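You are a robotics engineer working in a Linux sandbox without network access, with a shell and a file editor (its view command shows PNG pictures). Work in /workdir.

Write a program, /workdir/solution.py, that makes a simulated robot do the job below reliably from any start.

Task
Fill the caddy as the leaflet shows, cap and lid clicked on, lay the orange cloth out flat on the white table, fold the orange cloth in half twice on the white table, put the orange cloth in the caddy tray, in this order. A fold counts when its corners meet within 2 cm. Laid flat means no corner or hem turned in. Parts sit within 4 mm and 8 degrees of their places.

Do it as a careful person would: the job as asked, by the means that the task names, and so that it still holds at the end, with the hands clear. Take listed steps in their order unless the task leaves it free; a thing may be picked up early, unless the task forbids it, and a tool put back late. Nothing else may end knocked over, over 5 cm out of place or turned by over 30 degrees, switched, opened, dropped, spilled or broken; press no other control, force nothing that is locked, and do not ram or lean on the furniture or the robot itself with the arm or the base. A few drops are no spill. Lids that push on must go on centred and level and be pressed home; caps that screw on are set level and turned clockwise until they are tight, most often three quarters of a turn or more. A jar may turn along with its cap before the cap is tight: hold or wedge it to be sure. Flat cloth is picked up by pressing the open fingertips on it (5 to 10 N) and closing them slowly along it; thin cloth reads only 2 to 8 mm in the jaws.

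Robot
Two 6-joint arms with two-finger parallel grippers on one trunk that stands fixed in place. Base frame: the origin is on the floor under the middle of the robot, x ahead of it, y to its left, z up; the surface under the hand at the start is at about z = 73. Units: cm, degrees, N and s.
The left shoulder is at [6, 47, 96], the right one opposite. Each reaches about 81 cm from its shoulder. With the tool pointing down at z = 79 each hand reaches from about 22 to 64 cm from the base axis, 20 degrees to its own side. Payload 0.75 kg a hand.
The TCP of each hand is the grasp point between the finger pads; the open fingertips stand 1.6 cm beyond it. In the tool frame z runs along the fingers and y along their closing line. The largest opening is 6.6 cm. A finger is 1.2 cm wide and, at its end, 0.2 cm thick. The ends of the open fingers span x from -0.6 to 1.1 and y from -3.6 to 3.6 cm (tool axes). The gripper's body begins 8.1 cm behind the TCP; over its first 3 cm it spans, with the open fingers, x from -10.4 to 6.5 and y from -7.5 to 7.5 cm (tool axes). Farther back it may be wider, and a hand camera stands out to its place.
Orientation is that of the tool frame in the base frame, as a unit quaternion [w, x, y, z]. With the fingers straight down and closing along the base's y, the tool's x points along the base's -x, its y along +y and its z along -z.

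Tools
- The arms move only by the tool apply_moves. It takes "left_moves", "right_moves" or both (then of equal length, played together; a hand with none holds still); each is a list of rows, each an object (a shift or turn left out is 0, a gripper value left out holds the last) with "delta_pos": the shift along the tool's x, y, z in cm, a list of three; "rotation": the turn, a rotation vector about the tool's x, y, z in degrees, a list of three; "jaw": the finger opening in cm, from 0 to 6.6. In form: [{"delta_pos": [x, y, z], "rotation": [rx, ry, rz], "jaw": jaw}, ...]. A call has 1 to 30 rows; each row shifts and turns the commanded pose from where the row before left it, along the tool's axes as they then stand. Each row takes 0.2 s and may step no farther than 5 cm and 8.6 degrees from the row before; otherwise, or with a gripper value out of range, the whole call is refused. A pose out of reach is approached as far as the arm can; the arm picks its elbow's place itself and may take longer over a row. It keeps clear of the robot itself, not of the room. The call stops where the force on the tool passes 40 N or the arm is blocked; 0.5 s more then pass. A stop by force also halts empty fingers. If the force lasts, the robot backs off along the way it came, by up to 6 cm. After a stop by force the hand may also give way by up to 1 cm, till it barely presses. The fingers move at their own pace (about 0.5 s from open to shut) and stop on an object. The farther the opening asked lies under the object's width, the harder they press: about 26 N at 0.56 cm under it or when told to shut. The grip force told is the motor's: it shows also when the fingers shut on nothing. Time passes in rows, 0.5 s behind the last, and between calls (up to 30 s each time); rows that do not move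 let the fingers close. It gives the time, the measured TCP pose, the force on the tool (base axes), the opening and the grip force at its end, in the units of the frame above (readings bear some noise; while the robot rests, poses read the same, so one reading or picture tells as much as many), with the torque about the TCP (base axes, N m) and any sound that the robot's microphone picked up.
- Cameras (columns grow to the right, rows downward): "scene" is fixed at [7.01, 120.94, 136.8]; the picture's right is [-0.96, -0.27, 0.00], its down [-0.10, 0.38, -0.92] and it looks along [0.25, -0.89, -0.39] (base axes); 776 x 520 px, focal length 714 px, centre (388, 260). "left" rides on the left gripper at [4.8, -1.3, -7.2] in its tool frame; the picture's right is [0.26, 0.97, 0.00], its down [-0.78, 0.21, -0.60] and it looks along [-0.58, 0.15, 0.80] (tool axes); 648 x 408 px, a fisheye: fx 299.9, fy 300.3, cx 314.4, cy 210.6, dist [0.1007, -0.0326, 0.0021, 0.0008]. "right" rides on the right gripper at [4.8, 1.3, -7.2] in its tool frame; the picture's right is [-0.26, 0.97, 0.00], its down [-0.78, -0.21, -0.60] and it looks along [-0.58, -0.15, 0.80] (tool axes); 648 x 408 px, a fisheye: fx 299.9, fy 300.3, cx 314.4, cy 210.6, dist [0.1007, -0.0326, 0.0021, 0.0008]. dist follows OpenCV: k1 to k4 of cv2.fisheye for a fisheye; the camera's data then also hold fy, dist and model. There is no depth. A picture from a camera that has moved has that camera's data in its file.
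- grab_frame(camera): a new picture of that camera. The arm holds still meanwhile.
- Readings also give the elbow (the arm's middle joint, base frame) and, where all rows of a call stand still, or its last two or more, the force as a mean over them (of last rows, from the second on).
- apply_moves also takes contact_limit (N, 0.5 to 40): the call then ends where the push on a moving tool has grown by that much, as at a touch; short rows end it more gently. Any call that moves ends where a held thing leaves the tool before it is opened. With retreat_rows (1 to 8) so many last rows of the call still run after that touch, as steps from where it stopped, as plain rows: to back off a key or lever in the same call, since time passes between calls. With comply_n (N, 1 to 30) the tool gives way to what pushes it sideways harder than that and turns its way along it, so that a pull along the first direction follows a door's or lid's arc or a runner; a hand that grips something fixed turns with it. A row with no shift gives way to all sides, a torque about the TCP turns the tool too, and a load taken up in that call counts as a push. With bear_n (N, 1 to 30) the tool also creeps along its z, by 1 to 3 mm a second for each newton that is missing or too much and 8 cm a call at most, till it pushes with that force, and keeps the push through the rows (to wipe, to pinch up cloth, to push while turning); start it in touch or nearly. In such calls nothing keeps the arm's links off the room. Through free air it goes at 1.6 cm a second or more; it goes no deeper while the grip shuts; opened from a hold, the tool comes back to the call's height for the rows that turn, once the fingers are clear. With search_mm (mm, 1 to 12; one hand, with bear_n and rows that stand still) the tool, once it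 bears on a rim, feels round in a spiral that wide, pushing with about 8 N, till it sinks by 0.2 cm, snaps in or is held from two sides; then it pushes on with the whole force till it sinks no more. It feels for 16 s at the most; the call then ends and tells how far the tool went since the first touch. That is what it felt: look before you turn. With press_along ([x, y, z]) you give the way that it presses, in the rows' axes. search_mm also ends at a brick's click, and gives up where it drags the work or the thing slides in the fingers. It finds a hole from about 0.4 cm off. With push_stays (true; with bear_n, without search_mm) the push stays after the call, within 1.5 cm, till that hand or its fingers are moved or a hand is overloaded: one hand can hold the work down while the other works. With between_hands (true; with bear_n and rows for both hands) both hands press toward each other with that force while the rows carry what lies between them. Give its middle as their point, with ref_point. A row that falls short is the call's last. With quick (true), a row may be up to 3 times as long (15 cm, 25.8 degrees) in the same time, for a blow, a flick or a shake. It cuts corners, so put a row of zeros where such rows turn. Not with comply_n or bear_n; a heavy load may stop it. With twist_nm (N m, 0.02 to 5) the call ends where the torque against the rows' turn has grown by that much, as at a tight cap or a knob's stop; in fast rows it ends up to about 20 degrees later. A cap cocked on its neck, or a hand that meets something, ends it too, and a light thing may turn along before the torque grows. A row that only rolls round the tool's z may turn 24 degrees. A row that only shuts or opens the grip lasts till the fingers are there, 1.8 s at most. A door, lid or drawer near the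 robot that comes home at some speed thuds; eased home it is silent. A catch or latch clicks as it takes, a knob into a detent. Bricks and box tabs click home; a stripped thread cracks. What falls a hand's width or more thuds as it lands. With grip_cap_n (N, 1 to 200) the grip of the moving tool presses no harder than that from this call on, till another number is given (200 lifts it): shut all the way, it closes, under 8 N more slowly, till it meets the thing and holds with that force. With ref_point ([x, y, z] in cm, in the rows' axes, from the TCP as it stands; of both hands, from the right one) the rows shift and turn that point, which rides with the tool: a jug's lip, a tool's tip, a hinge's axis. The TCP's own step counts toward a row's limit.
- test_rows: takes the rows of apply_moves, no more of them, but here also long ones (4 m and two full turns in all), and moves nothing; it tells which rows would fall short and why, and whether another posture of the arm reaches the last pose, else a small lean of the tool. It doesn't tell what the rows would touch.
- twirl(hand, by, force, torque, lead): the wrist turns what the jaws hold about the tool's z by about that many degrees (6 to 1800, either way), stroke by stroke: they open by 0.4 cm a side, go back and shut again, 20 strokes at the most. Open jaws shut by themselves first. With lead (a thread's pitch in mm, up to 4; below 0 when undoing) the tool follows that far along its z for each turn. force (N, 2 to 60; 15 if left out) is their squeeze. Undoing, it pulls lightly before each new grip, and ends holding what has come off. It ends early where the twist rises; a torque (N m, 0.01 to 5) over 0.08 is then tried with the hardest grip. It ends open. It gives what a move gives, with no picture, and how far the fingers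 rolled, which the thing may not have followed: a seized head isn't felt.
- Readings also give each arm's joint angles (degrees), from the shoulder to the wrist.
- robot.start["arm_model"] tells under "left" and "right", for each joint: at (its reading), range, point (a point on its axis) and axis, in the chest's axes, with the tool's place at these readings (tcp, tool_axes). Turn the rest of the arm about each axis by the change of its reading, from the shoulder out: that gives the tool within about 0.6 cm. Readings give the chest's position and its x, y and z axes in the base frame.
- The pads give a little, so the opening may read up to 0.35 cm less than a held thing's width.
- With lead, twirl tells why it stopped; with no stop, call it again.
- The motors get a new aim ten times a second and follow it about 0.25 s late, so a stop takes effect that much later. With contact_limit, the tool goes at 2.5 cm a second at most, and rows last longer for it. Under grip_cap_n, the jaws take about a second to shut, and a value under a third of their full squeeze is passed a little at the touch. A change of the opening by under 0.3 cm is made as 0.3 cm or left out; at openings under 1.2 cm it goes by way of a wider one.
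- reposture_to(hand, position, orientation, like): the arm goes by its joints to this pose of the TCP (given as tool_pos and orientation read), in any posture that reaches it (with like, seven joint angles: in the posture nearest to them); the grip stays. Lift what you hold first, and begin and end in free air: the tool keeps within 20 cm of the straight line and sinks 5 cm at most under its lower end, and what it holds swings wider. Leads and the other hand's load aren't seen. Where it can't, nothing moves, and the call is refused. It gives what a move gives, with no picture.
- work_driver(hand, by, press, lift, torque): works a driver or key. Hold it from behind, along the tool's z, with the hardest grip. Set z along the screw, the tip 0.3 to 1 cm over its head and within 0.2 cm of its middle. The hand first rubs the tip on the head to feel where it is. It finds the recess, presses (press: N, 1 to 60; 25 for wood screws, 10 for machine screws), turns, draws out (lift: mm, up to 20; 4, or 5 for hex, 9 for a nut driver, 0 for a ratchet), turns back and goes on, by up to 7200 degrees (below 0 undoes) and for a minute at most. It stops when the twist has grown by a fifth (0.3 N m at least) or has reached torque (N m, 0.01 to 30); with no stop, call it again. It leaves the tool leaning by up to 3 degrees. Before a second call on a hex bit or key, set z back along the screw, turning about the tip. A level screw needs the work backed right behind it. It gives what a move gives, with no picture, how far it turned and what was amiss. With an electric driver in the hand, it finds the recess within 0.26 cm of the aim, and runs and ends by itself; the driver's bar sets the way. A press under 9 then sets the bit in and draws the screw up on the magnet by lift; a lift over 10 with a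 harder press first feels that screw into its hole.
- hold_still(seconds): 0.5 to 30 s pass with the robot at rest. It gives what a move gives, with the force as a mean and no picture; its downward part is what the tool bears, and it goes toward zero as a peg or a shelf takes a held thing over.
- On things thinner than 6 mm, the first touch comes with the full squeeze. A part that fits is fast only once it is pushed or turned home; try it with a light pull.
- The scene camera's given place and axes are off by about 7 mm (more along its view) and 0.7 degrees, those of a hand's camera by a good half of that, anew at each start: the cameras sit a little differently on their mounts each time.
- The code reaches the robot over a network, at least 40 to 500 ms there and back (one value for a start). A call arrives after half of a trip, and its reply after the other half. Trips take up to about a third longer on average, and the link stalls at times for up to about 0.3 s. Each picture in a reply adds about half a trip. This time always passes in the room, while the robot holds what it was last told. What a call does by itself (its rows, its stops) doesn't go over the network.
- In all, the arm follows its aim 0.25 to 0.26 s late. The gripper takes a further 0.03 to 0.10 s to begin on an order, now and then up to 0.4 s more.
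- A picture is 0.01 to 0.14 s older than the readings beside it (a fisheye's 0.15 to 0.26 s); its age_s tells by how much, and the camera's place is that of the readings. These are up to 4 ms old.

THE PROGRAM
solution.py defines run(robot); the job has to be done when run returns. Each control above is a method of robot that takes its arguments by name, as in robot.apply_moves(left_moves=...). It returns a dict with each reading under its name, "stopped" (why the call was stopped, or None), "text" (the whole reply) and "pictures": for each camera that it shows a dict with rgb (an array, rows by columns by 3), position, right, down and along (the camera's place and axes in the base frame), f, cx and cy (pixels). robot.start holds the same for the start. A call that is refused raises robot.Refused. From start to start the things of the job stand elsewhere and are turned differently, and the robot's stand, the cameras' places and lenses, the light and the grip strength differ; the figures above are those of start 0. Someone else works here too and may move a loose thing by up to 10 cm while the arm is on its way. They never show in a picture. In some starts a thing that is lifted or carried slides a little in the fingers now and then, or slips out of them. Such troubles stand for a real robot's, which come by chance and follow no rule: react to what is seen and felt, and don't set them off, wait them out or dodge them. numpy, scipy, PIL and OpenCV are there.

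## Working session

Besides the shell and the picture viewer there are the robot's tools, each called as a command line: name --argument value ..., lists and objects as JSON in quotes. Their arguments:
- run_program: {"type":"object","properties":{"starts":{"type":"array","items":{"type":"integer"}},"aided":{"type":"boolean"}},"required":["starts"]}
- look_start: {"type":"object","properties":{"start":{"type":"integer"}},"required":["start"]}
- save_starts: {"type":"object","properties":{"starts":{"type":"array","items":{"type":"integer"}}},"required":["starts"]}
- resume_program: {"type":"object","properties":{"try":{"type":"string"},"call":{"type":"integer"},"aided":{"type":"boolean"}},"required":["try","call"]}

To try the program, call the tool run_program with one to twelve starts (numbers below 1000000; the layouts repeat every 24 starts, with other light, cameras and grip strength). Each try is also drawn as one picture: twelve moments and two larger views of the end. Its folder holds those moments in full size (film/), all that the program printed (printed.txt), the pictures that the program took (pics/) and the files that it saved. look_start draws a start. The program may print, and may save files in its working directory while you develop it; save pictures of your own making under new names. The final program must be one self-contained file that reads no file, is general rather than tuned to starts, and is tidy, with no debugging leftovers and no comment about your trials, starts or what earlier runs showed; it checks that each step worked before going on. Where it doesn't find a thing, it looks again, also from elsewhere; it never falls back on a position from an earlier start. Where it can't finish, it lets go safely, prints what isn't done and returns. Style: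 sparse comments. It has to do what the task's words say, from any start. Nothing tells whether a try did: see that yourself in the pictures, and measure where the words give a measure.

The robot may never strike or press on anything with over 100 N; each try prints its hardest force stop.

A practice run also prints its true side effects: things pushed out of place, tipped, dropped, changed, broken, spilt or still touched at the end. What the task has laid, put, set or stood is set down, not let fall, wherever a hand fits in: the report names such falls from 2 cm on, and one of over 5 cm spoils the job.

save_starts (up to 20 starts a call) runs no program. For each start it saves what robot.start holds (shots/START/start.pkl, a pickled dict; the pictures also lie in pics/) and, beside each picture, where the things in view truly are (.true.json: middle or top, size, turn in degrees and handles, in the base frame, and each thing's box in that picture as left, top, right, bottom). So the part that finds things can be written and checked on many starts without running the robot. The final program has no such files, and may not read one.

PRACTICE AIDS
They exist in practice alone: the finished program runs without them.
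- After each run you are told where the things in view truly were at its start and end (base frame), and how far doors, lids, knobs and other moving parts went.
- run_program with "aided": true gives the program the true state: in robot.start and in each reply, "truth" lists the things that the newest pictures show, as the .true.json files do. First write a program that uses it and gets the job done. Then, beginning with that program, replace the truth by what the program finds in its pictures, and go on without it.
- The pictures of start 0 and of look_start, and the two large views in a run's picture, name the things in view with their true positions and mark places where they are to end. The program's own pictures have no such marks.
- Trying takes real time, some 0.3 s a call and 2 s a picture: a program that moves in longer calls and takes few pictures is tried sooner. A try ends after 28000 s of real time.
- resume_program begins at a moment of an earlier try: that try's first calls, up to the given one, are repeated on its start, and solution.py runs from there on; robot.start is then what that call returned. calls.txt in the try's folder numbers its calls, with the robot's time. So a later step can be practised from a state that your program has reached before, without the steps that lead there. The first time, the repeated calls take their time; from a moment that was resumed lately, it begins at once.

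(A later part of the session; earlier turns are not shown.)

```bash
cd /workdir; cat src/e_cell.py src/f_sheet.py
```

```text
# ---------------------------------------------------------------- the work place

BENCH = (16.5, 83.0)  # front edge and top of the robot's own stand


class Cell(Rig):
    """The arms, and the caddy by which their readings are corrected."""

    def __init__(self, robot):
        super().__init__(robot)
        self.caddy, self.parts, self.fixtures = None, make_parts(), []
        self.views = [arm.placed(View(robot.start['pictures'][arm.side])) for arm in self.arms]

    def home(self, arm):
        return pose(arm.shoulder + vec(25, -3 * arm.sign, 4), 0)

    def park(self, *arms):
        ways = {arm: [raised(arm.aim, max(0, 92 - arm.aim[2])), self.home(arm)]
                for arm in arms if norm(arm.aim - self.home(arm)) > 3}
        if ways:
            self.go(ways, step=4.8)

    def look_from(self, arm, q, jaw=6.6):
        """A picture from high up, with the other arm out of the way."""
        self.park(*[other for other in self.arms if other is not arm and abs(other.now[1] - q[1]) < 45])
        arm.fly(raised(arm.aim, max(0, 92 - arm.aim[2])), arm.eased(q), jaw=jaw)
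        return arm.look()

    def facing(self, arm, p, target):
        """A pose at p that has the target in the open part of the picture."""
        yaw = arm.azimuth(p) + np.clip(wrap(heading(target - p) - arm.azimuth(p)), -150, 150)
        lean = math.degrees(math.atan2(norm((target - p)[:2]) + 4.8, p[2] + 7.2 - target[2])) - 20
        return pose(p, yaw, np.clip(lean, -15, 45) * toward(yaw))

    def adjust(self, views):
        """Fits the caddy's place and the offsets of all joints to views that were each placed by the caddy."""
        caddy, rows = self.caddy, views[0].grey.shape[0]
        usual = [np.linalg.inv(arm.levers(arm.shoulder + vec(42, 0, -8), attitude(0))) for arm in self.arms]

        def place(x):
            caddy.origin, caddy.R = at(x, TABLE), turn([0, 0, x[2]])
            errors = x[3:].reshape(-1, 6)
            for arm, to_joints, error in zip(self.arms, usual, errors):
                arm.offsets = to_joints @ error
            for view, error in zip(views, errors[2:]):
                view.arm.reckon(view, error)

        def edges(x):
            place(x)
            kept, signs = zip(*map(caddy.edges_seen, views))

            def image(x):
                place(x)
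                return np.concatenate([view.pixels(caddy.world(caddy.pairs[keep])) + (0, k * rows)
                                       for k, (view, keep) in enumerate(zip(views, kept))])

            return np.concatenate(signs), image

        x = np.r_[caddy.origin[:2], caddy.yaw, np.zeros(12), np.ravel([view.arm.error_in(view) for view in views])]
        prior = np.r_[x[:3], 0 * x[3:]], np.r_[9, 9, 20, ([0.2] * 3 + [2] * 3) * 2, ([0.1] * 3 + [0.15] * 3) * len(views)]
        x, share, _ = fit_edges(np.vstack([view.grey for view in views]), edges, x, prior, (3, 5, 4, 3, 2, 2), 5)
        place(x)
        self.fit_note = share, x
        return share > 0.7 and np.abs(x[15:]).max() < 0.6

    def sight(self, view, used):
        """Adds a view to those that the calibration rests on, if it shows the caddy."""
        caddy = self.caddy or Caddy.guess(view)
        share, count = caddy.locate(view.arm.reckon(view), 1.5 if used and view.arm is self.left else 3, 3.5, 8)
        if share > 0.65 and count > 80:
            self.caddy = caddy
            used.append(view)
            return self.adjust(used)
        return False

    def calibrate(self):
        for y in (-25, -40, -12):
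            self.caddy, used = None, []
            if y != -25 or not self.sight(self.views[1], used):
                self.views.append(self.look_from(self.right, pose(vec(32, y, 108), 0)))
                if not self.sight(self.views[-1], used):
                    continue
            middle, good = self.caddy.world([2, 0, 0]), []
            for arm, p in ((self.right, middle + vec(-17, -11, 31)), (self.right, middle + vec(-8, 0, 21)),
                           (self.right, middle + vec(-17, 19, 29)), (self.left, vec(30, max(middle[1] + 22, -8), 102))):
                self.views.append(self.look_from(arm, self.facing(arm, p, middle)))
                good.append(self.sight(self.views[-1], used))
            if good[-1] and len(used) > 3:
                for view in self.views:
                    view.arm.reckon(view)
                return
        raise Trouble('the cameras could not be set by the caddy')

    def set_caddy(self, caddy):
        self.caddy = caddy
        for part in self.parts:
            if part.placed:
                part.base = caddy.place_of(part, part.seat)

    def find_caddy(self, arm, hold=None):
        """Looks for the caddy from high up, wherever it stands now."""
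        middle = self.caddy.world([2, 0, 0])
        for offset in ((-15, 0, 31), (-15, 12, 33), (-15, -12, 33)):
            view = self.look_from(arm, self.facing(arm, middle + offset, middle), None if hold else 6.6)
            if hold:
                hold.part.hide(view, *hold.world())
            seen = Caddy.guess(view).seen_in(view, 3, 2.5, 8)
            if seen and seen.share > 0.55:
                return self.set_caddy(Caddy(seen.origin, seen.yaw))
        raise Trouble('the caddy was not found')

    def free_table(self, views):
        """Front, back, right and left bound of the bare table beside the caddy. What lies beyond is kept clear of."""
        right = self.caddy.world([(x, Caddy.HALF, 0) for x in (-Caddy.HALF, Caddy.END)])[:, 1].max()
        xs, ys = np.arange(19, 80, 0.25), np.arange(right + 2, 45, 0.5)
        grid = np.dstack([*np.meshgrid(xs, ys, indexing='ij'), np.full((len(xs), len(ys)), TABLE)])
        steps, green, printed = [], False, False
        for view in views:
            px = view.pixels(grid)
            hue, saturation, value = np.moveaxis(sample(view.hsv, px, cv2.INTER_NEAREST), -1, 0)
            seen = ndimage.binary_erosion(view.sees(px), iterations=3, border_value=1)
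            plain = seen & ~ndimage.binary_dilation(saturation > 0.3, iterations=6)
            shade = np.log(sample(view.rgb, px) + 10)
            steps.append(np.where(plain, np.abs(np.roll(shade, 2, 0) - np.roll(shade, -2, 0)).max(-1), np.nan))
            green = green | seen & (np.abs(hue - 75) < 30) & (saturation > 0.3)
            printed = printed | plain & (value < 0.7 * ndimage.maximum_filter(value, (7, 1)))
        step = np.ma.median(np.ma.masked_invalid(np.hstack(steps)[3:80]), 1).filled(0)
        lines = (step == ndimage.maximum_filter1d(step, 9)) & (step >= 0.5 * (step.max() + np.median(step)))
        self.room_note = step
        front = xs[3:80][lines].max() + 1.2
        back = grid[printed & (grid[..., 0] > front + 36), 0].min(initial=80) - 3
        left = grid[ndimage.binary_opening(green, iterations=2) & (grid[..., 0] < back) & (grid[..., 0] > front), 1].min(initial=45)
        self.fixtures += [(back + 1 + z / 2, y, TABLE + z, 1) for y in np.arange(right - 20, 40, 2) for z in range(0, 27, 2)]
        self.fixtures += [(x, left + 2 + z / 2, TABLE + z, 2) for x in np.arange(front + 12, back, 2) for z in range(0, 8, 2)]
        return front, back, right, left

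    def obstacles(self, but=None):
        """What a hand may run into, as balls."""
        caddy, edge = self.caddy, Caddy.HALF - 0.2
        balls = [(BENCH[0] - 2, y, BENCH[1] - 2, 4.5) for y in range(-60, 60, 2)]
        balls += [(*caddy.world([*p, 1.7]), 0.5) for u in np.linspace(-edge, edge, 20) for e in (-edge, edge)
                  for p in ((u, e), (e, u))]
        balls += [(*caddy.world([x + r * math.cos(a), y + r * math.sin(a), top - 0.4]), 0.4)
                  for x, y, _, r, top in Caddy.SOCKETS.values() for a in np.arange(0, 6.2, 0.5)]
        balls += [ball for part in self.parts if part is not but and part.base is not None for ball in part.balls()]
        return np.array(balls + self.fixtures)


# ---------------------------------------------------------------- the cloth as seen from above

SIDE = 27.0


def across(v):
    return vec(-v[1], v[0])


def angle_between(a, b):
    return abs(wrap(heading(a) - heading(b)))


def line_through(points):
    middle = points.mean(0)
    along = np.linalg.svd(points - middle, full_matrices=False)[2][0]
    return middle, along * np.sign(along @ (points[-1] - points[0]))


class Corner:
    """A convex corner of an outline. Its sides lead ahead and back along the outline and stay straight for runs."""

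    def __init__(self, outline, index):
        self.index, self.sides, self.runs, middles = index, [], [], []
        for way in (1, -1):
            points = outline[(index + way * np.arange(len(outline) // 2)) % len(outline)]
            end = 14
            for _ in range(4):
                middle, along = line_through(points[3:min(max(end - 3, 14), 40)])
                end = 3 + int(np.argmax(np.r_[np.abs((points[3:] - middle) @ across(along)) > 0.7, True]))
            middles.append(middle)
            self.sides.append(along)
            self.runs.append(norm(points[end - 1] - points[0]))
        self.angle = angle_between(*self.sides)
        self.p = outline[index]
        meet = middles[0] + self.sides[0] * np.linalg.lstsq(np.column_stack(self.sides), middles[1] - middles[0], None)[0][0]
        self.blunt = norm(meet - self.p)
        if self.blunt < 1.2:
            self.p = meet
        self.trueness = math.exp(-((self.angle - 88) / 18) ** 2 - (self.blunt / 1.2) ** 2) * min(1, min(self.runs) / 6)


class Sheet:
    """The cloth's outline. Each later group of views overrides the earlier ones where it sees."""
    CELL, STEP, LOW = 0.2, 0.25, vec(18, -62)

    def __init__(self, *groups, level=TABLE + 0.15):
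        grid = self.LOW + self.CELL * np.moveaxis(np.indices((290, 580)), 0, -1)
        points = np.dstack([grid, np.full(grid.shape[:2], level)])
        shown = np.full(grid.shape[:2], np.nan, np.float32)
        for views in groups:
            least = np.fmin.reduce([self.cloth_in(view, points) for view in views])
            shown = np.where(np.isnan(least), shown, least)
        self.unseen = np.isnan(shown)
        labels, n = ndimage.label(cv2.morphologyEx((shown > 0.42).view(np.uint8), cv2.MORPH_OPEN, np.ones((3, 3), np.uint8)))
        sizes = np.bincount(labels.ravel(), minlength=2)[1:]
        self.found = sizes.max() * self.CELL ** 2 > 12
        self.corners, self.whole = [], False
        if not self.found:
            return
        self.mask = ndimage.binary_fill_holes(labels == 1 + sizes.argmax())
        self.mask |= (shown > 0.42) & ndimage.binary_dilation(self.mask, iterations=3)
        self.whole = not (ndimage.binary_dilation(self.mask, iterations=2) & ~self.mask & self.unseen).any()
        self.area = self.mask.sum() * self.CELL ** 2
        self.middle = grid[self.mask].mean(0)
        self.inside = np.float32(self.CELL * np.where(self.mask, ndimage.distance_transform_edt(self.mask) - 0.5,
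                                                      0.5 - ndimage.distance_transform_edt(~self.mask)))
        contours = cv2.findContours(self.mask.view(np.uint8), cv2.RETR_EXTERNAL, cv2.CHAIN_APPROX_NONE)[0]
        ring = self.LOW + self.CELL * ndimage.gaussian_filter1d(max(contours, key=len)[:, 0, ::-1] * 1.0, 1, 0, mode='wrap')
        if cv2.contourArea(np.float32(ring), True) < 0:
            ring = ring[::-1]
        ring = np.vstack([ring, ring[:1]])
        along = np.r_[0, np.cumsum(np.linalg.norm(np.diff(ring, axis=0), axis=1))]
        self.outline = np.column_stack([np.interp(np.arange(0, along[-1], self.STEP), along, c) for c in ring.T])
        ahead, back = np.roll(self.outline, -9, 0) - self.outline, self.outline - np.roll(self.outline, 9, 0)
        bend = wrap(np.degrees(np.arctan2(ahead[:, 1], ahead[:, 0]) - np.arctan2(back[:, 1], back[:, 0])))
        peaks = (bend > 28) & (bend == ndimage.maximum_filter1d(bend, 15, mode='wrap'))
        self.corners = [Corner(self.outline, k) for k in np.flatnonzero(peaks)]

    @staticmethod
    def cloth_in(view, points):
        """How orange each point looks; not a number where something dark or the picture's edge hides it."""
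        hue, saturation, value = np.moveaxis(view.hsv, -1, 0)
        orange = saturation * np.clip(2 - np.abs(wrap(hue - COLOURS['orange'][0])) / 9, 0, 1)
        dark = cv2.dilate(((value < 0.42) & (saturation < 0.3)).view(np.uint8), np.ones((5, 5), np.uint8)) > 0
        px = view.pixels(points)
        hidden = (sample(dark.view(np.uint8), px, cv2.INTER_NEAREST) > 0) | ~view.sees(px)
        return np.where(hidden, np.nan, sample(np.float32(orange), px))

    def depth(self, points):
        """How far points lie inside the outline."""
        return sample(self.inside, ((np.asarray(points) - self.LOW) / self.CELL)[..., ::-1])

    def between(self, a, b):
        """The outline from one corner ahead to another."""
        return np.roll(self.outline, -a.index, 0)[:(b.index - a.index) % len(self.outline) + 1]

    def corner_near(self, p, within):
        near = [c for c in self.corners if norm(c.p - p) < within]
        return min(near, key=lambda c: norm(c.p - p) + abs(c.angle - 88) / 30, default=None)

    def quad(self):
        """The four corners that span most of the cloth, anticlockwise, and how far the outline strays from them."""
        if len(self.corners) < 4:
            return None, 99.0
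        best = max(itertools.combinations(self.corners, 4), key=lambda cs: cv2.contourArea(np.float32([c.p for c in cs])))
        stray = max(np.abs((self.between(a, b) - a.p) @ across(unit(b.p - a.p))).max()
                    for a, b in zip(best, best[1:] + best[:1]))
        return np.array([c.p for c in best]), stray
```

```bash
cd /workdir; cat src/g_cloth.py
```

```text
# ---------------------------------------------------------------- taking hold of the cloth

class Grip:
    """A hand's hold near a corner of the cloth. along leads from the corner along an edge, inward away from that edge.

    skew is how far the fingers' closing line is turned for the sake of reach, spin how far the cloth is turned once lifted.
    """

    def __init__(self, arm, corner, along, inward, spin=0.0, layers=1):
        self.arm, self.corner, self.along, self.inward, self.spin, self.layers = arm, corner, along, inward, spin, layers
        self.q, self.level = None, 0.0

    def follow(self, sheet, within):
        seen = sheet.corner_near(self.corner, within)
        self.corner = seen.p if seen else self.corner

    def plan(self, sheet, balls, front, attempt=0):
        """Chooses a pose on the table, near the one chosen before if there is one. Tells whether it found one."""
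        arm, before, self.cost = self.arm, self.q, math.inf
        for skew in self.SKEWS:
            closing = self.closing() + skew
            middle, opening, misfit = self.place(sheet, toward(closing), attempt)
            if middle[0] - opening / 2 * abs(toward(closing)[0]) < front + 0.3:
                continue
            for yaw in (arm.yaw_at(middle, closing + s) for s in (-90, 90)):
                twist = abs(self.hanging_yaw(yaw, skew) + 45 * arm.sign)
                if twist > 145 or before is not None and abs(yaw - before[3]) > 35:
                    continue
                for pitch in sorted(range(-36, 37, 2), key=abs):
                    cost = misfit + 0.025 * abs(pitch) + 0.02 * abs(skew) + 0.006 * twist
                    if cost >= self.cost:
                        break
                    q = tip_pose(at(middle, TABLE), yaw, pitch * toward(yaw))
                    if arm.spare(raised(q, -1)) > 0.6 and min(clearance(raised(q, z), opening, balls) for z in (0, 4)) > 0.8:
                        self.q, self.cost, self.skew, self.pitch, self.opening = q, cost, skew, pitch, opening
        return self.cost < 8

    def hanging_yaw(self, yaw, skew):
        return yaw + self.spin

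    def pinned(self):
        pass


class Pinch(Grip):
    """Both fingertips stand on the cloth and gather its top layer."""
    SKEWS, ROLLS, FORCE, PARTING = sorted(range(-90, 90, 15), key=abs), (0, 0, 0), 8, 4.5

    def closing(self):
        return heading(self.along)

    def place(self, sheet, line, attempt):
        opening = 4.0 + 0.5 * attempt
        middles = self.corner + np.moveaxis(np.mgrid[-7:7.1:0.2, -7:7.1:0.2], 0, -1).reshape(-1, 2)
        inside = np.min([sheet.depth(middles + s * (opening / 2 + 0.1) * line + t * across(line))
                         for s in (-1, 1) for t in (-0.5, 0.5)], axis=0)
        costs = np.linalg.norm(middles - self.corner - self.along, axis=1) + 5 * np.maximum(0.7 + 0.2 * attempt - inside, 0)
        return middles[costs.argmin()], opening, costs.min()


class Hem(Grip):
    """One finger pins the cloth while the other, on the table, pushes its edge up between them."""
    SKEWS, ROLLS, FORCE, PARTING = (0, 10, -10, 20, -20, 30, -30, 45, -45), (2, 0, 4), 14, 1.7

    def __init__(self, *args, inset=1.7, depth=2.5, **more):
        super().__init__(*args, **more)
        self.inset, self.depth = inset, depth

    def closing(self):
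        return heading(self.inward)

    def hanging_yaw(self, yaw, skew):
        return yaw - skew + self.spin

    def place(self, sheet, line, attempt):
        pins = self.corner + self.depth * self.inward + np.arange(self.inset, self.inset + 5, 0.2)[:, None] * self.along
        k = int(np.argmax(sheet.depth(pins) > 1.0))
        steps = np.arange(0, 6, 0.05)
        outside = np.max([sheet.depth(pins[k] - steps[:, None] * line + t * across(line)) for t in (-0.6, 0, 0.6)], 0) < 0
        opening = steps[outside.argmax()] + 0.7
        return pins[k] - opening / 2 * line, opening, 2 + 0.2 * k if 2.4 < opening < 6 else math.inf

    def pinned(self):
        """Notes which point of the cloth the inner finger stands on."""
        arm = self.arm
        self.level = arm.tip[2] - TABLE - 0.1 * self.layers
        self.follow(Sheet([arm.look()], level=arm.tip[2]), 2.0)
        point = arm.tip[:2] + self.opening / 2 * toward(self.closing() + self.skew) - self.corner
        self.depth, self.inset = point @ self.inward, point @ self.along

    def pose(self, p, z, lean, turned=0.0):
        """The hand over a point, leaned inward and turned from the way it took hold, and pitched as the reach asks."""
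        yaw, line = self.q[3] + turned, toward(self.closing() + self.skew + turned)
        poses = [tip_pose(at(p, TABLE + self.level + z), yaw, lean * line + pitch * toward(yaw))
                 for pitch in sorted(range(-36, 37, 2), key=lambda pitch: abs(pitch - self.pitch))]
        return next((q for q in poses if self.arm.spare(q) > 0.7), max(poses, key=self.arm.spare))


class Handling:
    def __init__(self, cell):
        self.cell, self.left, self.right = cell, cell.left, cell.right
        self.middle, self.front = vec(46, cell.caddy.origin[1] + 26), None

    def survey(self):
        """The cloth's outline from high up, with both hands clear of it."""
        for attempt in range(4):
            target = at(np.clip(self.middle, (36, -14), (50, 14)), TABLE)
            self.cell.go({arm: [raised(arm.aim, max(0, 82 - arm.aim[2])), arm.viewing(target, 48, -85 * arm.sign, (0, -7 * arm.sign))]
                          for arm in self.cell.arms}, step=4.8, jaw=6.6, rest=1)
            self.views = [[self.right.look()]]
            sheet = Sheet(*self.views)
            if not sheet.whole or self.front is None:
                self.views.insert(0, [self.left.look()])
                sheet = Sheet(*self.views)
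            if self.front is None:
                self.front, _, self.right_end, self.left_end = self.cell.free_table(sum(self.views, self.cell.views))
            if sheet.found and (sheet.whole or attempt):
                self.middle = sheet.middle
                return sheet
            self.middle = sheet.middle if sheet.found else vec(40, (-14, 14, 0, 0)[attempt])
        raise Trouble('the cloth was not found')

    def plan(self, sheet, grips):
        balls = self.cell.obstacles()
        for grip in grips:
            if not grip.plan(sheet, balls, self.front):
                return False
            balls = np.vstack([balls, hand_balls(grip.q)])
        return True

    def hover(self, grips):
        ways = {}
        for grip in grips:
            over = grip.arm.eased(raised(grip.q, 7))
            ways[grip.arm] = [grip.arm.eased(raised(over, np.clip(grip.arm.aim[2] - over[2], 0, 9))), over]
        self.cell.go(ways, step=4.8, jaw=4.5, rest=1)

    def grasp(self, grip):
        """Looks closely, presses and closes. Tells whether the hand holds the cloth."""
        arm = grip.arm
        for attempt, roll in enumerate(grip.ROLLS):
            sheet = Sheet(*self.views, [arm.look()], level=TABLE + 0.15 * grip.layers)
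            grip.follow(sheet, 3.0)
            if not sheet.found or not grip.plan(sheet, self.cell.obstacles(), self.front, attempt):
                self.note_step('no plan', grip.arm.side, grip.cost)
                return False
            q = tip_pose(tip_of(grip.q), grip.q[3], grip.q[4:] + roll * toward(grip.closing() + grip.skew))
            arm.go(raised(q, 3), jaw=grip.opening)
            arm.creep(raised(q, 0.9), 0.7, isinstance(grip, Hem))
            arm.press(grip.FORCE + attempt, rest=4)
            grip.pinned()
            for _ in range(3):
                if not arm.press(grip.FORCE + attempt, jaws=np.r_[np.linspace(arm.gap, 0, int(arm.gap / 0.45) + 2)[1:], 0, 0]):
                    break
            self.note_grasp(grip, attempt)
            if 0.07 < arm.gap < 1.4:
                return True
            arm.go(raised(arm.aim, 2), jaw=2.0)
            self.hover([grip])
        return False

    def take(self, grips):
        self.hover(grips)
        for k, grip in enumerate(grips):
            if not self.grasp(grip):
                self.let_go(grips[:k], vec(0, 0))
                return False
        return True

    def holding(self, grips):
        return all(grip.arm.gap > 0.07 for grip in grips)

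    def let_go(self, grips, away):
        """Opens a little and draws the fingers back along themselves."""
        if grips:
            self.cell.play({grip.arm: [{'jaw': float(j), 'delta_pos': [0, 0, -0.002]} for j in np.linspace(1, grip.PARTING, 3)]
                            for grip in grips})
            self.cell.go({grip.arm: [grip.arm.aim + np.r_[at(out * away, 0) - back * axes(grip.arm.aim)[:, 2], 0, 0, 0]
                                     for back, out in ((1, 0.9), (3, 1.8), (7, 1.8))] for grip in grips}, step=1.5)

    def note_grasp(self, *a):
        pass

    def note_step(self, *a):
        pass


# ---------------------------------------------------------------- laying it out

class Spreading(Handling):
    def __init__(self, cell):
        super().__init__(cell)
        self.doubtful, self.hems_only, self.chance = None, False, np.random.default_rng(1)

    def centre_for(self, width):
        """Where along the table a cloth of some width is within both hands' reach and clear of other things."""
        low, high = self.right_end + width / 2 + 6.5, self.left_end - width / 2 - 4
        return float(np.clip(5.5, low, high)) if low < high else (low + high) / 2

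    def pairs(self, sheet, daring):
        """Grips for both hands to lift the cloth by, the likeliest first."""
        options, share = [], sheet.area / SIDE ** 2
        for a, b in itertools.permutations(sheet.corners, 2):
            length, line, edge = norm(b.p - a.p), unit(b.p - a.p), sheet.between(a, b)
            stray = np.abs((edge - a.p) @ across(line)).max()
            if share > 0.4 and 16 < length < SIDE + 2.5 and stray < 2.5 and len(edge) * sheet.STEP < 1.3 * length:
                doubtful = self.doubtful is not None and max(abs(c.p[0] - self.doubtful) for c in (a, b)) < 6
                score = (2 + (0.15 if share > 0.62 else 0.04) * min(length - 26, 0) + 0.4 * (a.trueness + b.trueness)
                         - 0.1 * stray - (0.35 if share > 0.62 else 1) * doubtful)
                ends = [(a, line, across(line)), (b, -line, across(line))]
            elif length > 11 and a.index < b.index:
                score = length / 40 + sum(0.2 * np.clip((130 - c.angle) / 40, 0, 1) - 0.06 * min(c.blunt, 2) for c in (a, b))
                ends = [(c, c.sides[0], across(c.sides[0])) if c.runs[0] > c.runs[1] else (c, c.sides[1], -across(c.sides[1]))
                        for c in (a, b)]
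            else:
                continue
            options.append((score + 0.15 * abs(line[1]) + daring * self.chance.normal(), ends))
        for _, ends in sorted(options, key=lambda option: -option[0])[:8]:
            ends.sort(key=lambda end: -end[0].p[1])
            for (a, b), hems in itertools.product((ends, ends[::-1]), (True, False)):
                spin = wrap(90 - heading(a[0].p - b[0].p))
                if abs(spin) < 105:
                    yield [(Hem if hems and (self.hems_only or share > 0.62 and c.trueness > 0.3) else Pinch)(arm, c.p, *ways, spin)
                           for arm, (c, *ways) in zip(self.cell.arms, (a, b))]

    def abreast(self, grips, span, x, z):
        """Poses of both hands that hold the cloth across the table, leaned apart as far as they need to be."""
        y = self.centre_for(span + 3.5)
        for lean in range(0, 40, 4):
            poses = {g.arm: g.arm.tip_at(vec(x, y + g.arm.sign * span / 2, TABLE + z), g.hanging_yaw(g.q[3], g.skew),
                                         (0, -g.arm.sign * lean)) for g in grips}
            if clearance(poses[self.left], 0.2, hand_balls(poses[self.right])) > 2:
                break
        return poses

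    def carry(self, grips, span, way, step=3.0):
        poses = [self.abreast(grips, span, self.front + x, z) for x, z in way]
        return self.cell.go({grip.arm: [p[grip.arm] for p in poses] for grip in grips}, step) is None and self.holding(grips)

    def spread(self, grips):
        """Lifts the cloth, draws it taut, and trails it over the table's edge, which wipes it smooth."""
        span = norm((self.left.tip - self.right.tip)[:2]) - 1
        self.cell.go({arm: [raised(arm.aim, 8), (raised(arm.aim, 30) + q) / 2, q] for arm, q in self.abreast(grips, span, self.front + 7, 30).items()})
        while span < 36 and self.holding(grips):
            wanted = span + 2.2
            self.carry(grips, wanted, [(7, 30)])
            span = min(wanted, norm(self.left.tip - self.right.tip) + 0.5)
            if wanted - span > 0.7:
                span -= 1.1
                break
        self.note_step('taut', span)
        end = np.interp(span, (28, 32), (SIDE + np.interp(self.front, (25, 30), (0.8, -1)), 23))
        if self.holding(grips) and self.carry(grips, span, [(-4, 30), (-4, 30), (-4, 30), (-4, 13)], 2.5):
            self.note_step('hang')
            self.carry(grips, span, [(8, 10), (end - 8, 5.5), (end - 2.5, 2), (end, 0.8)])
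            self.note_step('laid')
        else:
            self.carry(grips, span, [(4, 28), (end - 4, 1)])
        self.doubtful, self.middle = self.front + end, vec(self.front + 16, self.centre_for(span + 3.5))
        self.let_go(grips, vec(1, 0))

    def shake_out(self, sheet):
        """Lifts the cloth by one corner and trails it across the middle of the table."""
        grips = [(Hem if self.hems_only else Pinch)(arm, c.p, c.sides[0], across(c.sides[0]))
                 for c in sheet.corners for arm in self.cell.arms]
        sharpness = np.repeat([c.angle / 30 + self.chance.normal() / 2 for c in sheet.corners], 2)
        options = [(grip.cost + cost, k) for k, (grip, cost) in enumerate(zip(grips, sharpness)) if self.plan(sheet, [grip])]
        if not options:
            return False
        grip = grips[min(options)[1]]
        arm, y = grip.arm, self.centre_for(36)
        self.cell.park(*[other for other in self.cell.arms if other is not arm])
        if not self.take([grip]):
            return False
        way = [arm.tip_at(vec(self.front + x, y + arm.sign * side, TABLE + z))
               for x, side, z in ((19, -8, 38), (19, -6, 31), (17, 7, 17), (15, 14, 4), (14.5, 15, 0.6))]
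        arm.go(raised(arm.aim, 8), raised(arm.aim, 22), *way)
        self.let_go([grip], vec(0, arm.sign))
        self.doubtful, self.middle = None, vec(self.front + 17, y)
        return True

    def is_flat(self, sheet, slack=0.0):
        corners, stray = sheet.quad()
        if stray > 1.1 + slack or sheet.area < (0.94 - 0.04 * slack) * SIDE ** 2:
            return False
        sides, diagonals = (np.linalg.norm(corners - np.roll(corners, k, 0), axis=1) for k in (1, 2))
        return sides.min() > SIDE - 1.1 - slack and diagonals.min() > 1.414 * SIDE - 1.5 - slack and corners[:, 0].min() > self.front

    def lay_flat(self, ready):
        """Lifts and lays the cloth till it lies flat and ready(sheet) gives something, which is returned."""
        areas = []
        for lift in range(16):
            sheet = self.survey()
            areas.append(sheet.area / SIDE ** 2)
            result = self.is_flat(sheet, min(0.7, 0.2 * sum(area > 0.9 for area in areas[:-1]))) and ready(sheet)
            if result:
                return result
            stuck = len(areas) > 3 and max(areas[-3:]) < min(areas[-4] + 0.05, 0.62)
            grips = not stuck and next((pair for pair in self.pairs(sheet, 0.03 * lift) if self.plan(sheet, pair)), None)
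            if grips and self.take(grips):
                self.spread(grips)
                self.hems_only = False
            elif not grips and self.shake_out(sheet):
                areas, self.hems_only = [], False
            else:
                self.hems_only = not self.hems_only
        raise Trouble('the cloth would not lie flat')
```

```bash
cd /workdir; cat src/h_fold.py; cat exp/common.py exp/clothlog.py exp/g1.py
```

```text
# ---------------------------------------------------------------- folding it and putting it away

def in_order(corners):
    """Near right, near left, far right and far left corner."""
    corners = corners[np.argsort(corners[:, 0])]
    return [p for pair in (corners[:2], corners[2:]) for p in pair[np.argsort(pair[:, 1])]]


def box_of(sheet):
    return in_order(cv2.boxPoints(cv2.minAreaRect(np.float32(sheet.outline))).astype(float))


class Folding(Spreading):
    LEAN = 25

    def turn_over(self, hems, targets):
        """Takes hems and carries them over, till their corners lie on the targets."""
        if not self.take(hems):
            return False

        def poses(over, height):
            goals = {}
            for hem, target in zip(hems, targets):
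                flap = SIDE / 2 - hem.depth
                start, end = (corner + hem.inset * hem.along + s * hem.depth * hem.inward for corner, s in ((hem.corner, 1), (target, -1)))
                p = start + over * (end - start)
                lean = min(self.LEAN * over ** 1.5, 5 * (p[0] - 27) if hem.inward[0] < -0.5 else 90)
                goals[hem.arm] = hem.pose(p, max(height * flap, 1.2), -lean, -2 * over * hem.skew)
            return goals

        def through(*way):
            way = [poses(*point) for point in way]
            self.cell.go({hem.arm: [goals[hem.arm] for goals in way] for hem in hems}, step=2.2, rest=1)

        through((0.02, 0.2), (0.1, 0.42), (0.27, 0.72), (0.5, 0.98))
        self.note_step('top')
        for point in ((0.66, 0.73), (0.81, 0.48)):
            through(point)
            for k, hem in enumerate(hems):
                seen = Sheet([hem.arm.look()], level=TABLE + hem.level + 0.15 * hem.layers).corner_near(targets[k], 1.8)
                self.note_step('land %s target %s seen %s' % (hem.arm.side[0], targets[k].round(1), seen and (seen.p.round(1), round(seen.angle))))
                targets[k] = seen.p if seen and abs(seen.angle - 90) < 20 else targets[k]
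        self.cell.creep(poses(0.95, 0.23), 1.2)
        self.cell.creep(poses(1, 0), 0.6)
        self.note_step('down', [tip_of(q).round(1) for q in poses(1, 0).values()])
        held = self.holding(hems)
        self.let_go(hems, hems[0].inward)
        return held

    def first_fold(self, sheet):
        """The far hems and the near corners, if the cloth lies so that it can be folded."""
        near_right, near_left, far_right, far_left = in_order(sheet.quad()[0])
        line = unit(far_left - far_right + near_left - near_right)
        hems = [Hem(arm, corner, -arm.sign * line, across(line)) for arm, corner in zip(self.cell.arms, (far_left, far_right))]
        placed = line[1] > 0.97 and abs(sheet.middle[1] - self.centre_for(SIDE)) < 3 and sheet.middle[0] < self.front + 20
        return placed and self.plan(sheet, hems) and (hems, [near_left, near_right])

    def second_fold(self, sheet):
        """Turns the right end over onto the left one, like a page."""
        source, target, _, _ = box_of(sheet)
        way = unit(target - source)
        hem = Hem(self.left, source, -across(way), way, layers=2, inset=5.5, depth=3.0)
        self.cell.park(self.right)
        return self.plan(sheet, [hem]) and self.turn_over([hem], [target])

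    def folded(self, sheet, length):
        """Whether the outline is that of an evenly folded cloth."""
        a, b, c, _ = box_of(sheet)
        self.note_step('box %.2f x %.2f fill %.3f' % (norm(b - a), norm(c - a), sheet.area / norm(b - a) / norm(c - a)))
        return -2.2 < norm(b - a) - length < 1.8 and -2 < norm(c - a) - SIDE / 2 < 1.5 and sheet.area > 0.82 * norm(b - a) * norm(c - a)

    def stow(self, sheet):
        """Takes the cloth by its last fold and trails it over the tray's wall."""
        corner, loose, far, _ = box_of(sheet)
        way, arm = unit(loose - corner), self.right
        hem = Hem(arm, corner, -across(way), way, layers=4, inset=norm(far - corner) / 2 - 0.5, depth=3.3)
        self.cell.park(self.left)
        self.cell.find_caddy(arm)
        if not self.plan(sheet, [hem]) or not self.take([hem]):
            return False
        caddy = self.cell.caddy
        x, y = hem.inset - norm(far - corner) / 2, hem.depth - norm(loose - corner) / 2
        turned = wrap(caddy.yaw + 90 - heading(way))
        arm.go(hem.pose(arm.tip[:2] - 1.5 * way, 3, 10), step=1.5)
        self.note_step('stow up')
        hem.pitch = 14
        for ahead, z in ((min(24, caddy.local(arm.tip)[1] - 6), 5.5), (9, 6.5), (1, 5.5), (y - 1.2, 2.2)):
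            arm.go(hem.pose(caddy.world([x, ahead, 0]), z, self.LEAN, turned), step=2.2)
            self.note_step('stow')
        self.let_go([hem], -toward(caddy.yaw + 90) / 2)
        self.middle = caddy.origin[:2]
        return True

    def finish(self):
        for _ in range(4):
            hems, targets = self.lay_flat(self.first_fold)
            self.note_step('FLAT')
            self.turn_over(hems, targets)
            self.middle, self.doubtful = self.middle - (SIDE / 4, 0), self.middle[0]
            sheet = self.survey()
            if self.folded(sheet, SIDE):
                self.second_fold(sheet)
                self.doubtful = None
                sheet = self.survey()
                if self.folded(sheet, SIDE / 2) and self.stow(sheet):
                    return
        raise Trouble('the cloth would not fold evenly')

import pickle, time, os


class Logged:
    def __init__(self, robot):
        self._r = robot; self.start = robot.start; self.Refused = robot.Refused
        self._f = open('log.pkl', 'wb'); self.n = 0; self.t0 = time.time(); self.last = robot.start; self.truth = {}
        self._dump('start', {}, robot.start)
    def _dump(self, name, kw, r):
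        r = dict(r)
        for t in r.get('truth') or []: self.truth[t['name']] = t
        if r.get('pictures'):
            r['pictures'] = {c: dict(p, rgb=None) for c, p in r['pictures'].items()}
        pickle.dump((self.n, name, kw, r, time.time() - self.t0), self._f); self._f.flush()
    def __getattr__(self, name):
        fn = getattr(self._r, name)
        def call(**kw):
            r = fn(**kw); self.n += 1; self.last = r
            self._dump(name, kw, r)
            if r.get('stopped') or 'out of reach' in r['text']: note(self.n, 'STOP', (r.get('stopped') or '')[:90] or [l for l in r['text'].split(chr(10)) if 'out of reach' in l][0][:120])
            return r
        return call

np.set_printoptions(precision=2, suppress=True, linewidth=170)
START = int(os.getcwd().split('start')[-1]) if 'start' in os.getcwd() else -1
_notes = open('notes.txt', 'w')
def note(*a):
    print(*[round(float(x), 2) if isinstance(x, (float, np.floating)) else x for x in a], file=_notes, flush=True)


def cloth(robot):
    t = robot.truth['orange cloth']
    return np.array(t['own_corners']), t


def spread_of(robot):
    C = cloth(robot)[0]; return np.array(sorted(norm(C[i] - C[j]) for i in range(4) for j in range(i))).round(1)


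def dump_state(c, **more):
    st = dict(arms={a.side: {k: v for k, v in vars(a).items() if k not in ('rig', 'mount')} for a in c.arms},
              mounts={a.side: vars(a.mount) for a in c.arms}, caddy=vars(c.caddy), truth=c.robot.truth, n=c.robot.n,
              parts=[(p.base, p.placed, p.foot, p.hidden) for p in c.parts],
              cell={k: v for k, v in vars(c).items() if k not in ('robot', 'left', 'right', 'arms', 'caddy', 'parts', 'views')}, **more)
    pickle.dump(st, open('state%03d.pkl' % c.robot.n, 'wb'))


def restore(robot, path):
    st = pickle.load(open(path, 'rb'))
    c = object.__new__(Cell); c.robot = robot; vars(c).update(st['cell']); c.views = []
    for side in ('left', 'right'):
        a = object.__new__(Arm); vars(a).update(st['arms'][side]); a.rig = c
        a.mount = object.__new__(Mount); vars(a.mount).update(st['mounts'][side])
        setattr(c, side, a)
    c.arms = (c.left, c.right); c.caddy = Caddy(); vars(c.caddy).update(st['caddy']); c.parts = make_parts()
    for p, s in zip(c.parts, st['parts']): p.base, p.placed, p.foot, p.hidden = s
    for k, t in st['truth'].items(): robot.truth.setdefault(k, t)
    robot.n = st['n']
    return c, st


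def clear_parts(c):
    o = c.caddy.origin; last = None
    for n in ['screen spray', 'putty tin', 'spray cap', 'putty lid']:
        t = c.robot.truth.get(n)
        if t is None or t['centre'][1] < o[1] + 9.5: continue
        p = vec(*t['centre']); z = 77 if n == 'screen spray' else 73.2
        arm = c.right if p[1] < 0 else c.left
        if last not in (None, arm): c.park(last)
        last = arm
        q = arm.tip_at(at(p, z)); arm.go(raised(q, 14), raised(q, 3), q, jaw=6.6, step=4.8); arm.jaw(0, rest=1)
        g = arm.tip_at(vec(o[0] - 24.5, p[1], z + 14), None)
        arm.go(raised(q, 12), g, step=4.8); arm.jaw(6.6)

def plan_pic(v, x=(20, 66), y=(-32, 36), cell=0.16):
    g = np.stack(np.meshgrid(np.arange(x[1], x[0], -cell), np.arange(y[1], y[0], -cell), indexing='ij'), -1)
    px = v.pixels(np.dstack([g, np.full(g.shape[:2], 73.2)]))
    im = sample(v.rgb / v.white * 215, px); ok = v.sees(px)
    return np.clip(im, 0, 255)[:, :, ::-1], ok, lambda p: tuple(int(round(a)) for a in ((y[1] - p[1]) / cell, (x[1] - p[0]) / cell))


class Enough(Exception): pass


class Watched(Folding):
    k = 0; im = None; LIMIT = 99; PICS = False
    def save(self):
        if self.im is not None: cv2.imwrite('s%02d.png' % self.k, self.im)
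    def dump(self):
        dump_state(self.cell, work={k: v for k, v in vars(self).items() if k not in ('cell', 'left', 'right', 'views', 'im', 'f')})
    def survey(self):
        S = super().survey(); robot = self.cell.robot
        y = round(S.middle[1])
        a, oa, f = plan_pic(self.views[-1][0], y=(y - 23, y + 23))
        self.im = np.ascontiguousarray(a.astype(np.uint8)); self.f = f; self.k += 1
        txt = ''; q, stray = S.quad()
        if self.k == 1: note('ROOM', self.front, self.right_end, self.left_end)
        shape = '' if q is None else 'sides %s diag %s stray %.1f' % (np.linalg.norm(q - np.roll(q, 1, 0), axis=1).round(1), np.linalg.norm(q - np.roll(q, 2, 0), axis=1)[:2].round(1), stray)
        if 'orange cloth' in robot.truth:
            C, t = cloth(robot); txt = '%.2f' % t['lies_open']
            for i, p in enumerate(C): cv2.circle(self.im, f(p), 3, [(255, 0, 0), (255, 255, 0), (255, 0, 255), (255, 255, 255)][i], -1 if p[2] < 73.22 else 1)
            note(robot.n, 'SURVEY', self.k, 'area', S.area / 729, 'open', txt, C.round(1).ravel(), spread_of(robot), shape if S.area > 0.8 * 729 else '')
        else: note(robot.n, 'SURVEY', self.k, 'area', S.area / 729, shape)
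        for c in S.corners: cv2.circle(self.im, f(c.p), 1, (0, 200, 0), -1)
        cv2.putText(self.im, '%d/%d a%.2f %s' % (START, self.k, S.area / 729, txt), (4, 14), 0, .5, (0, 0, 255), 1)
        self.save(); self.dump(); pickle.dump(S, open('sheet%02d.pkl' % self.k, 'wb')) if False else None
        if self.k > self.LIMIT and S.area > 0.3 * 729: raise Enough()
        return S
    def note_grasp(self, g, attempt):
        arm = g.arm; line = toward(g.q[3] + 90) * g.opening / 2; t = arm.tip[:2]
        note(self.cell.robot.n, ' ', type(g).__name__, arm.side[0], attempt, 'corner', g.corner.round(1), 'off', (arm.tip - tip_of(g.q)).round(1), 'yaw', round(g.q[3]), 'skew', g.skew, 'pitch', g.pitch,
             'op', g.opening, *(('depth', g.depth, 'inset', g.inset, 'level', g.level) if isinstance(g, Hem) else ()), 'GAP', arm.gap)
        col = ((0, 0, 0) if isinstance(g, Pinch) else (200, 0, 0)) if arm.gap > 0.07 else (0, 0, 255)
        cv2.line(self.im, self.f(t + line), self.f(t - line), col, 2); cv2.putText(self.im, '%.2f' % arm.gap, self.f(t + (1.5, 2)), 0, .35, col, 1); self.save()
    def note_step(self, label, *a):
        c = self.cell; shown = label.split()[0] in self.PICS if self.PICS else False
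        if shown: min(c.arms, key=lambda x: (x.gap > 2, x.sign)).look()
        fresh = (shown or label.startswith('land')) and 'orange cloth' in c.robot.truth
        note(c.robot.n, '  ', label, *a, *['%s %s %.2f' % (x.side[0].upper(), x.tip.round(1), x.gap) for x in c.arms if x.gap < 2], '|', ' '.join(str(p) for p in cloth(c.robot)[0]) if fresh else '')
    def shake_out(self, sheet):
        note('  SHAKE'); return super().shake_out(sheet)


def run(robot):
    robot = Logged(robot)
    import traceback
    try:
        c = Cell(robot)
        c.calibrate()
        sh, x = c.fit_note
        note('caddy', c.caddy.origin[:2], c.caddy.yaw, sh, x[3:15].round(1), np.abs(x[15:]).max())
        try:
            Filling(c).fill(); note(robot.n, 'FILLED', robot.last['time'])
        except Exception:
            note(traceback.format_exc()); c.right.jaw(6.6); c.park(*c.arms); clear_parts(c)
        w = Watched(c); w.LIMIT = 9; w.PICS = ('hang', 'top', 'down')
        w.finish()
        c.right.go(c.right.viewing(c.caddy.origin, 30, 0), jaw=6.6, rest=1); c.right.look()
        note('END', c.caddy.local(cloth(robot)[0]).ravel(), spread_of(robot), robot.last['time'])
    except Exception:
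        note(traceback.format_exc())
```

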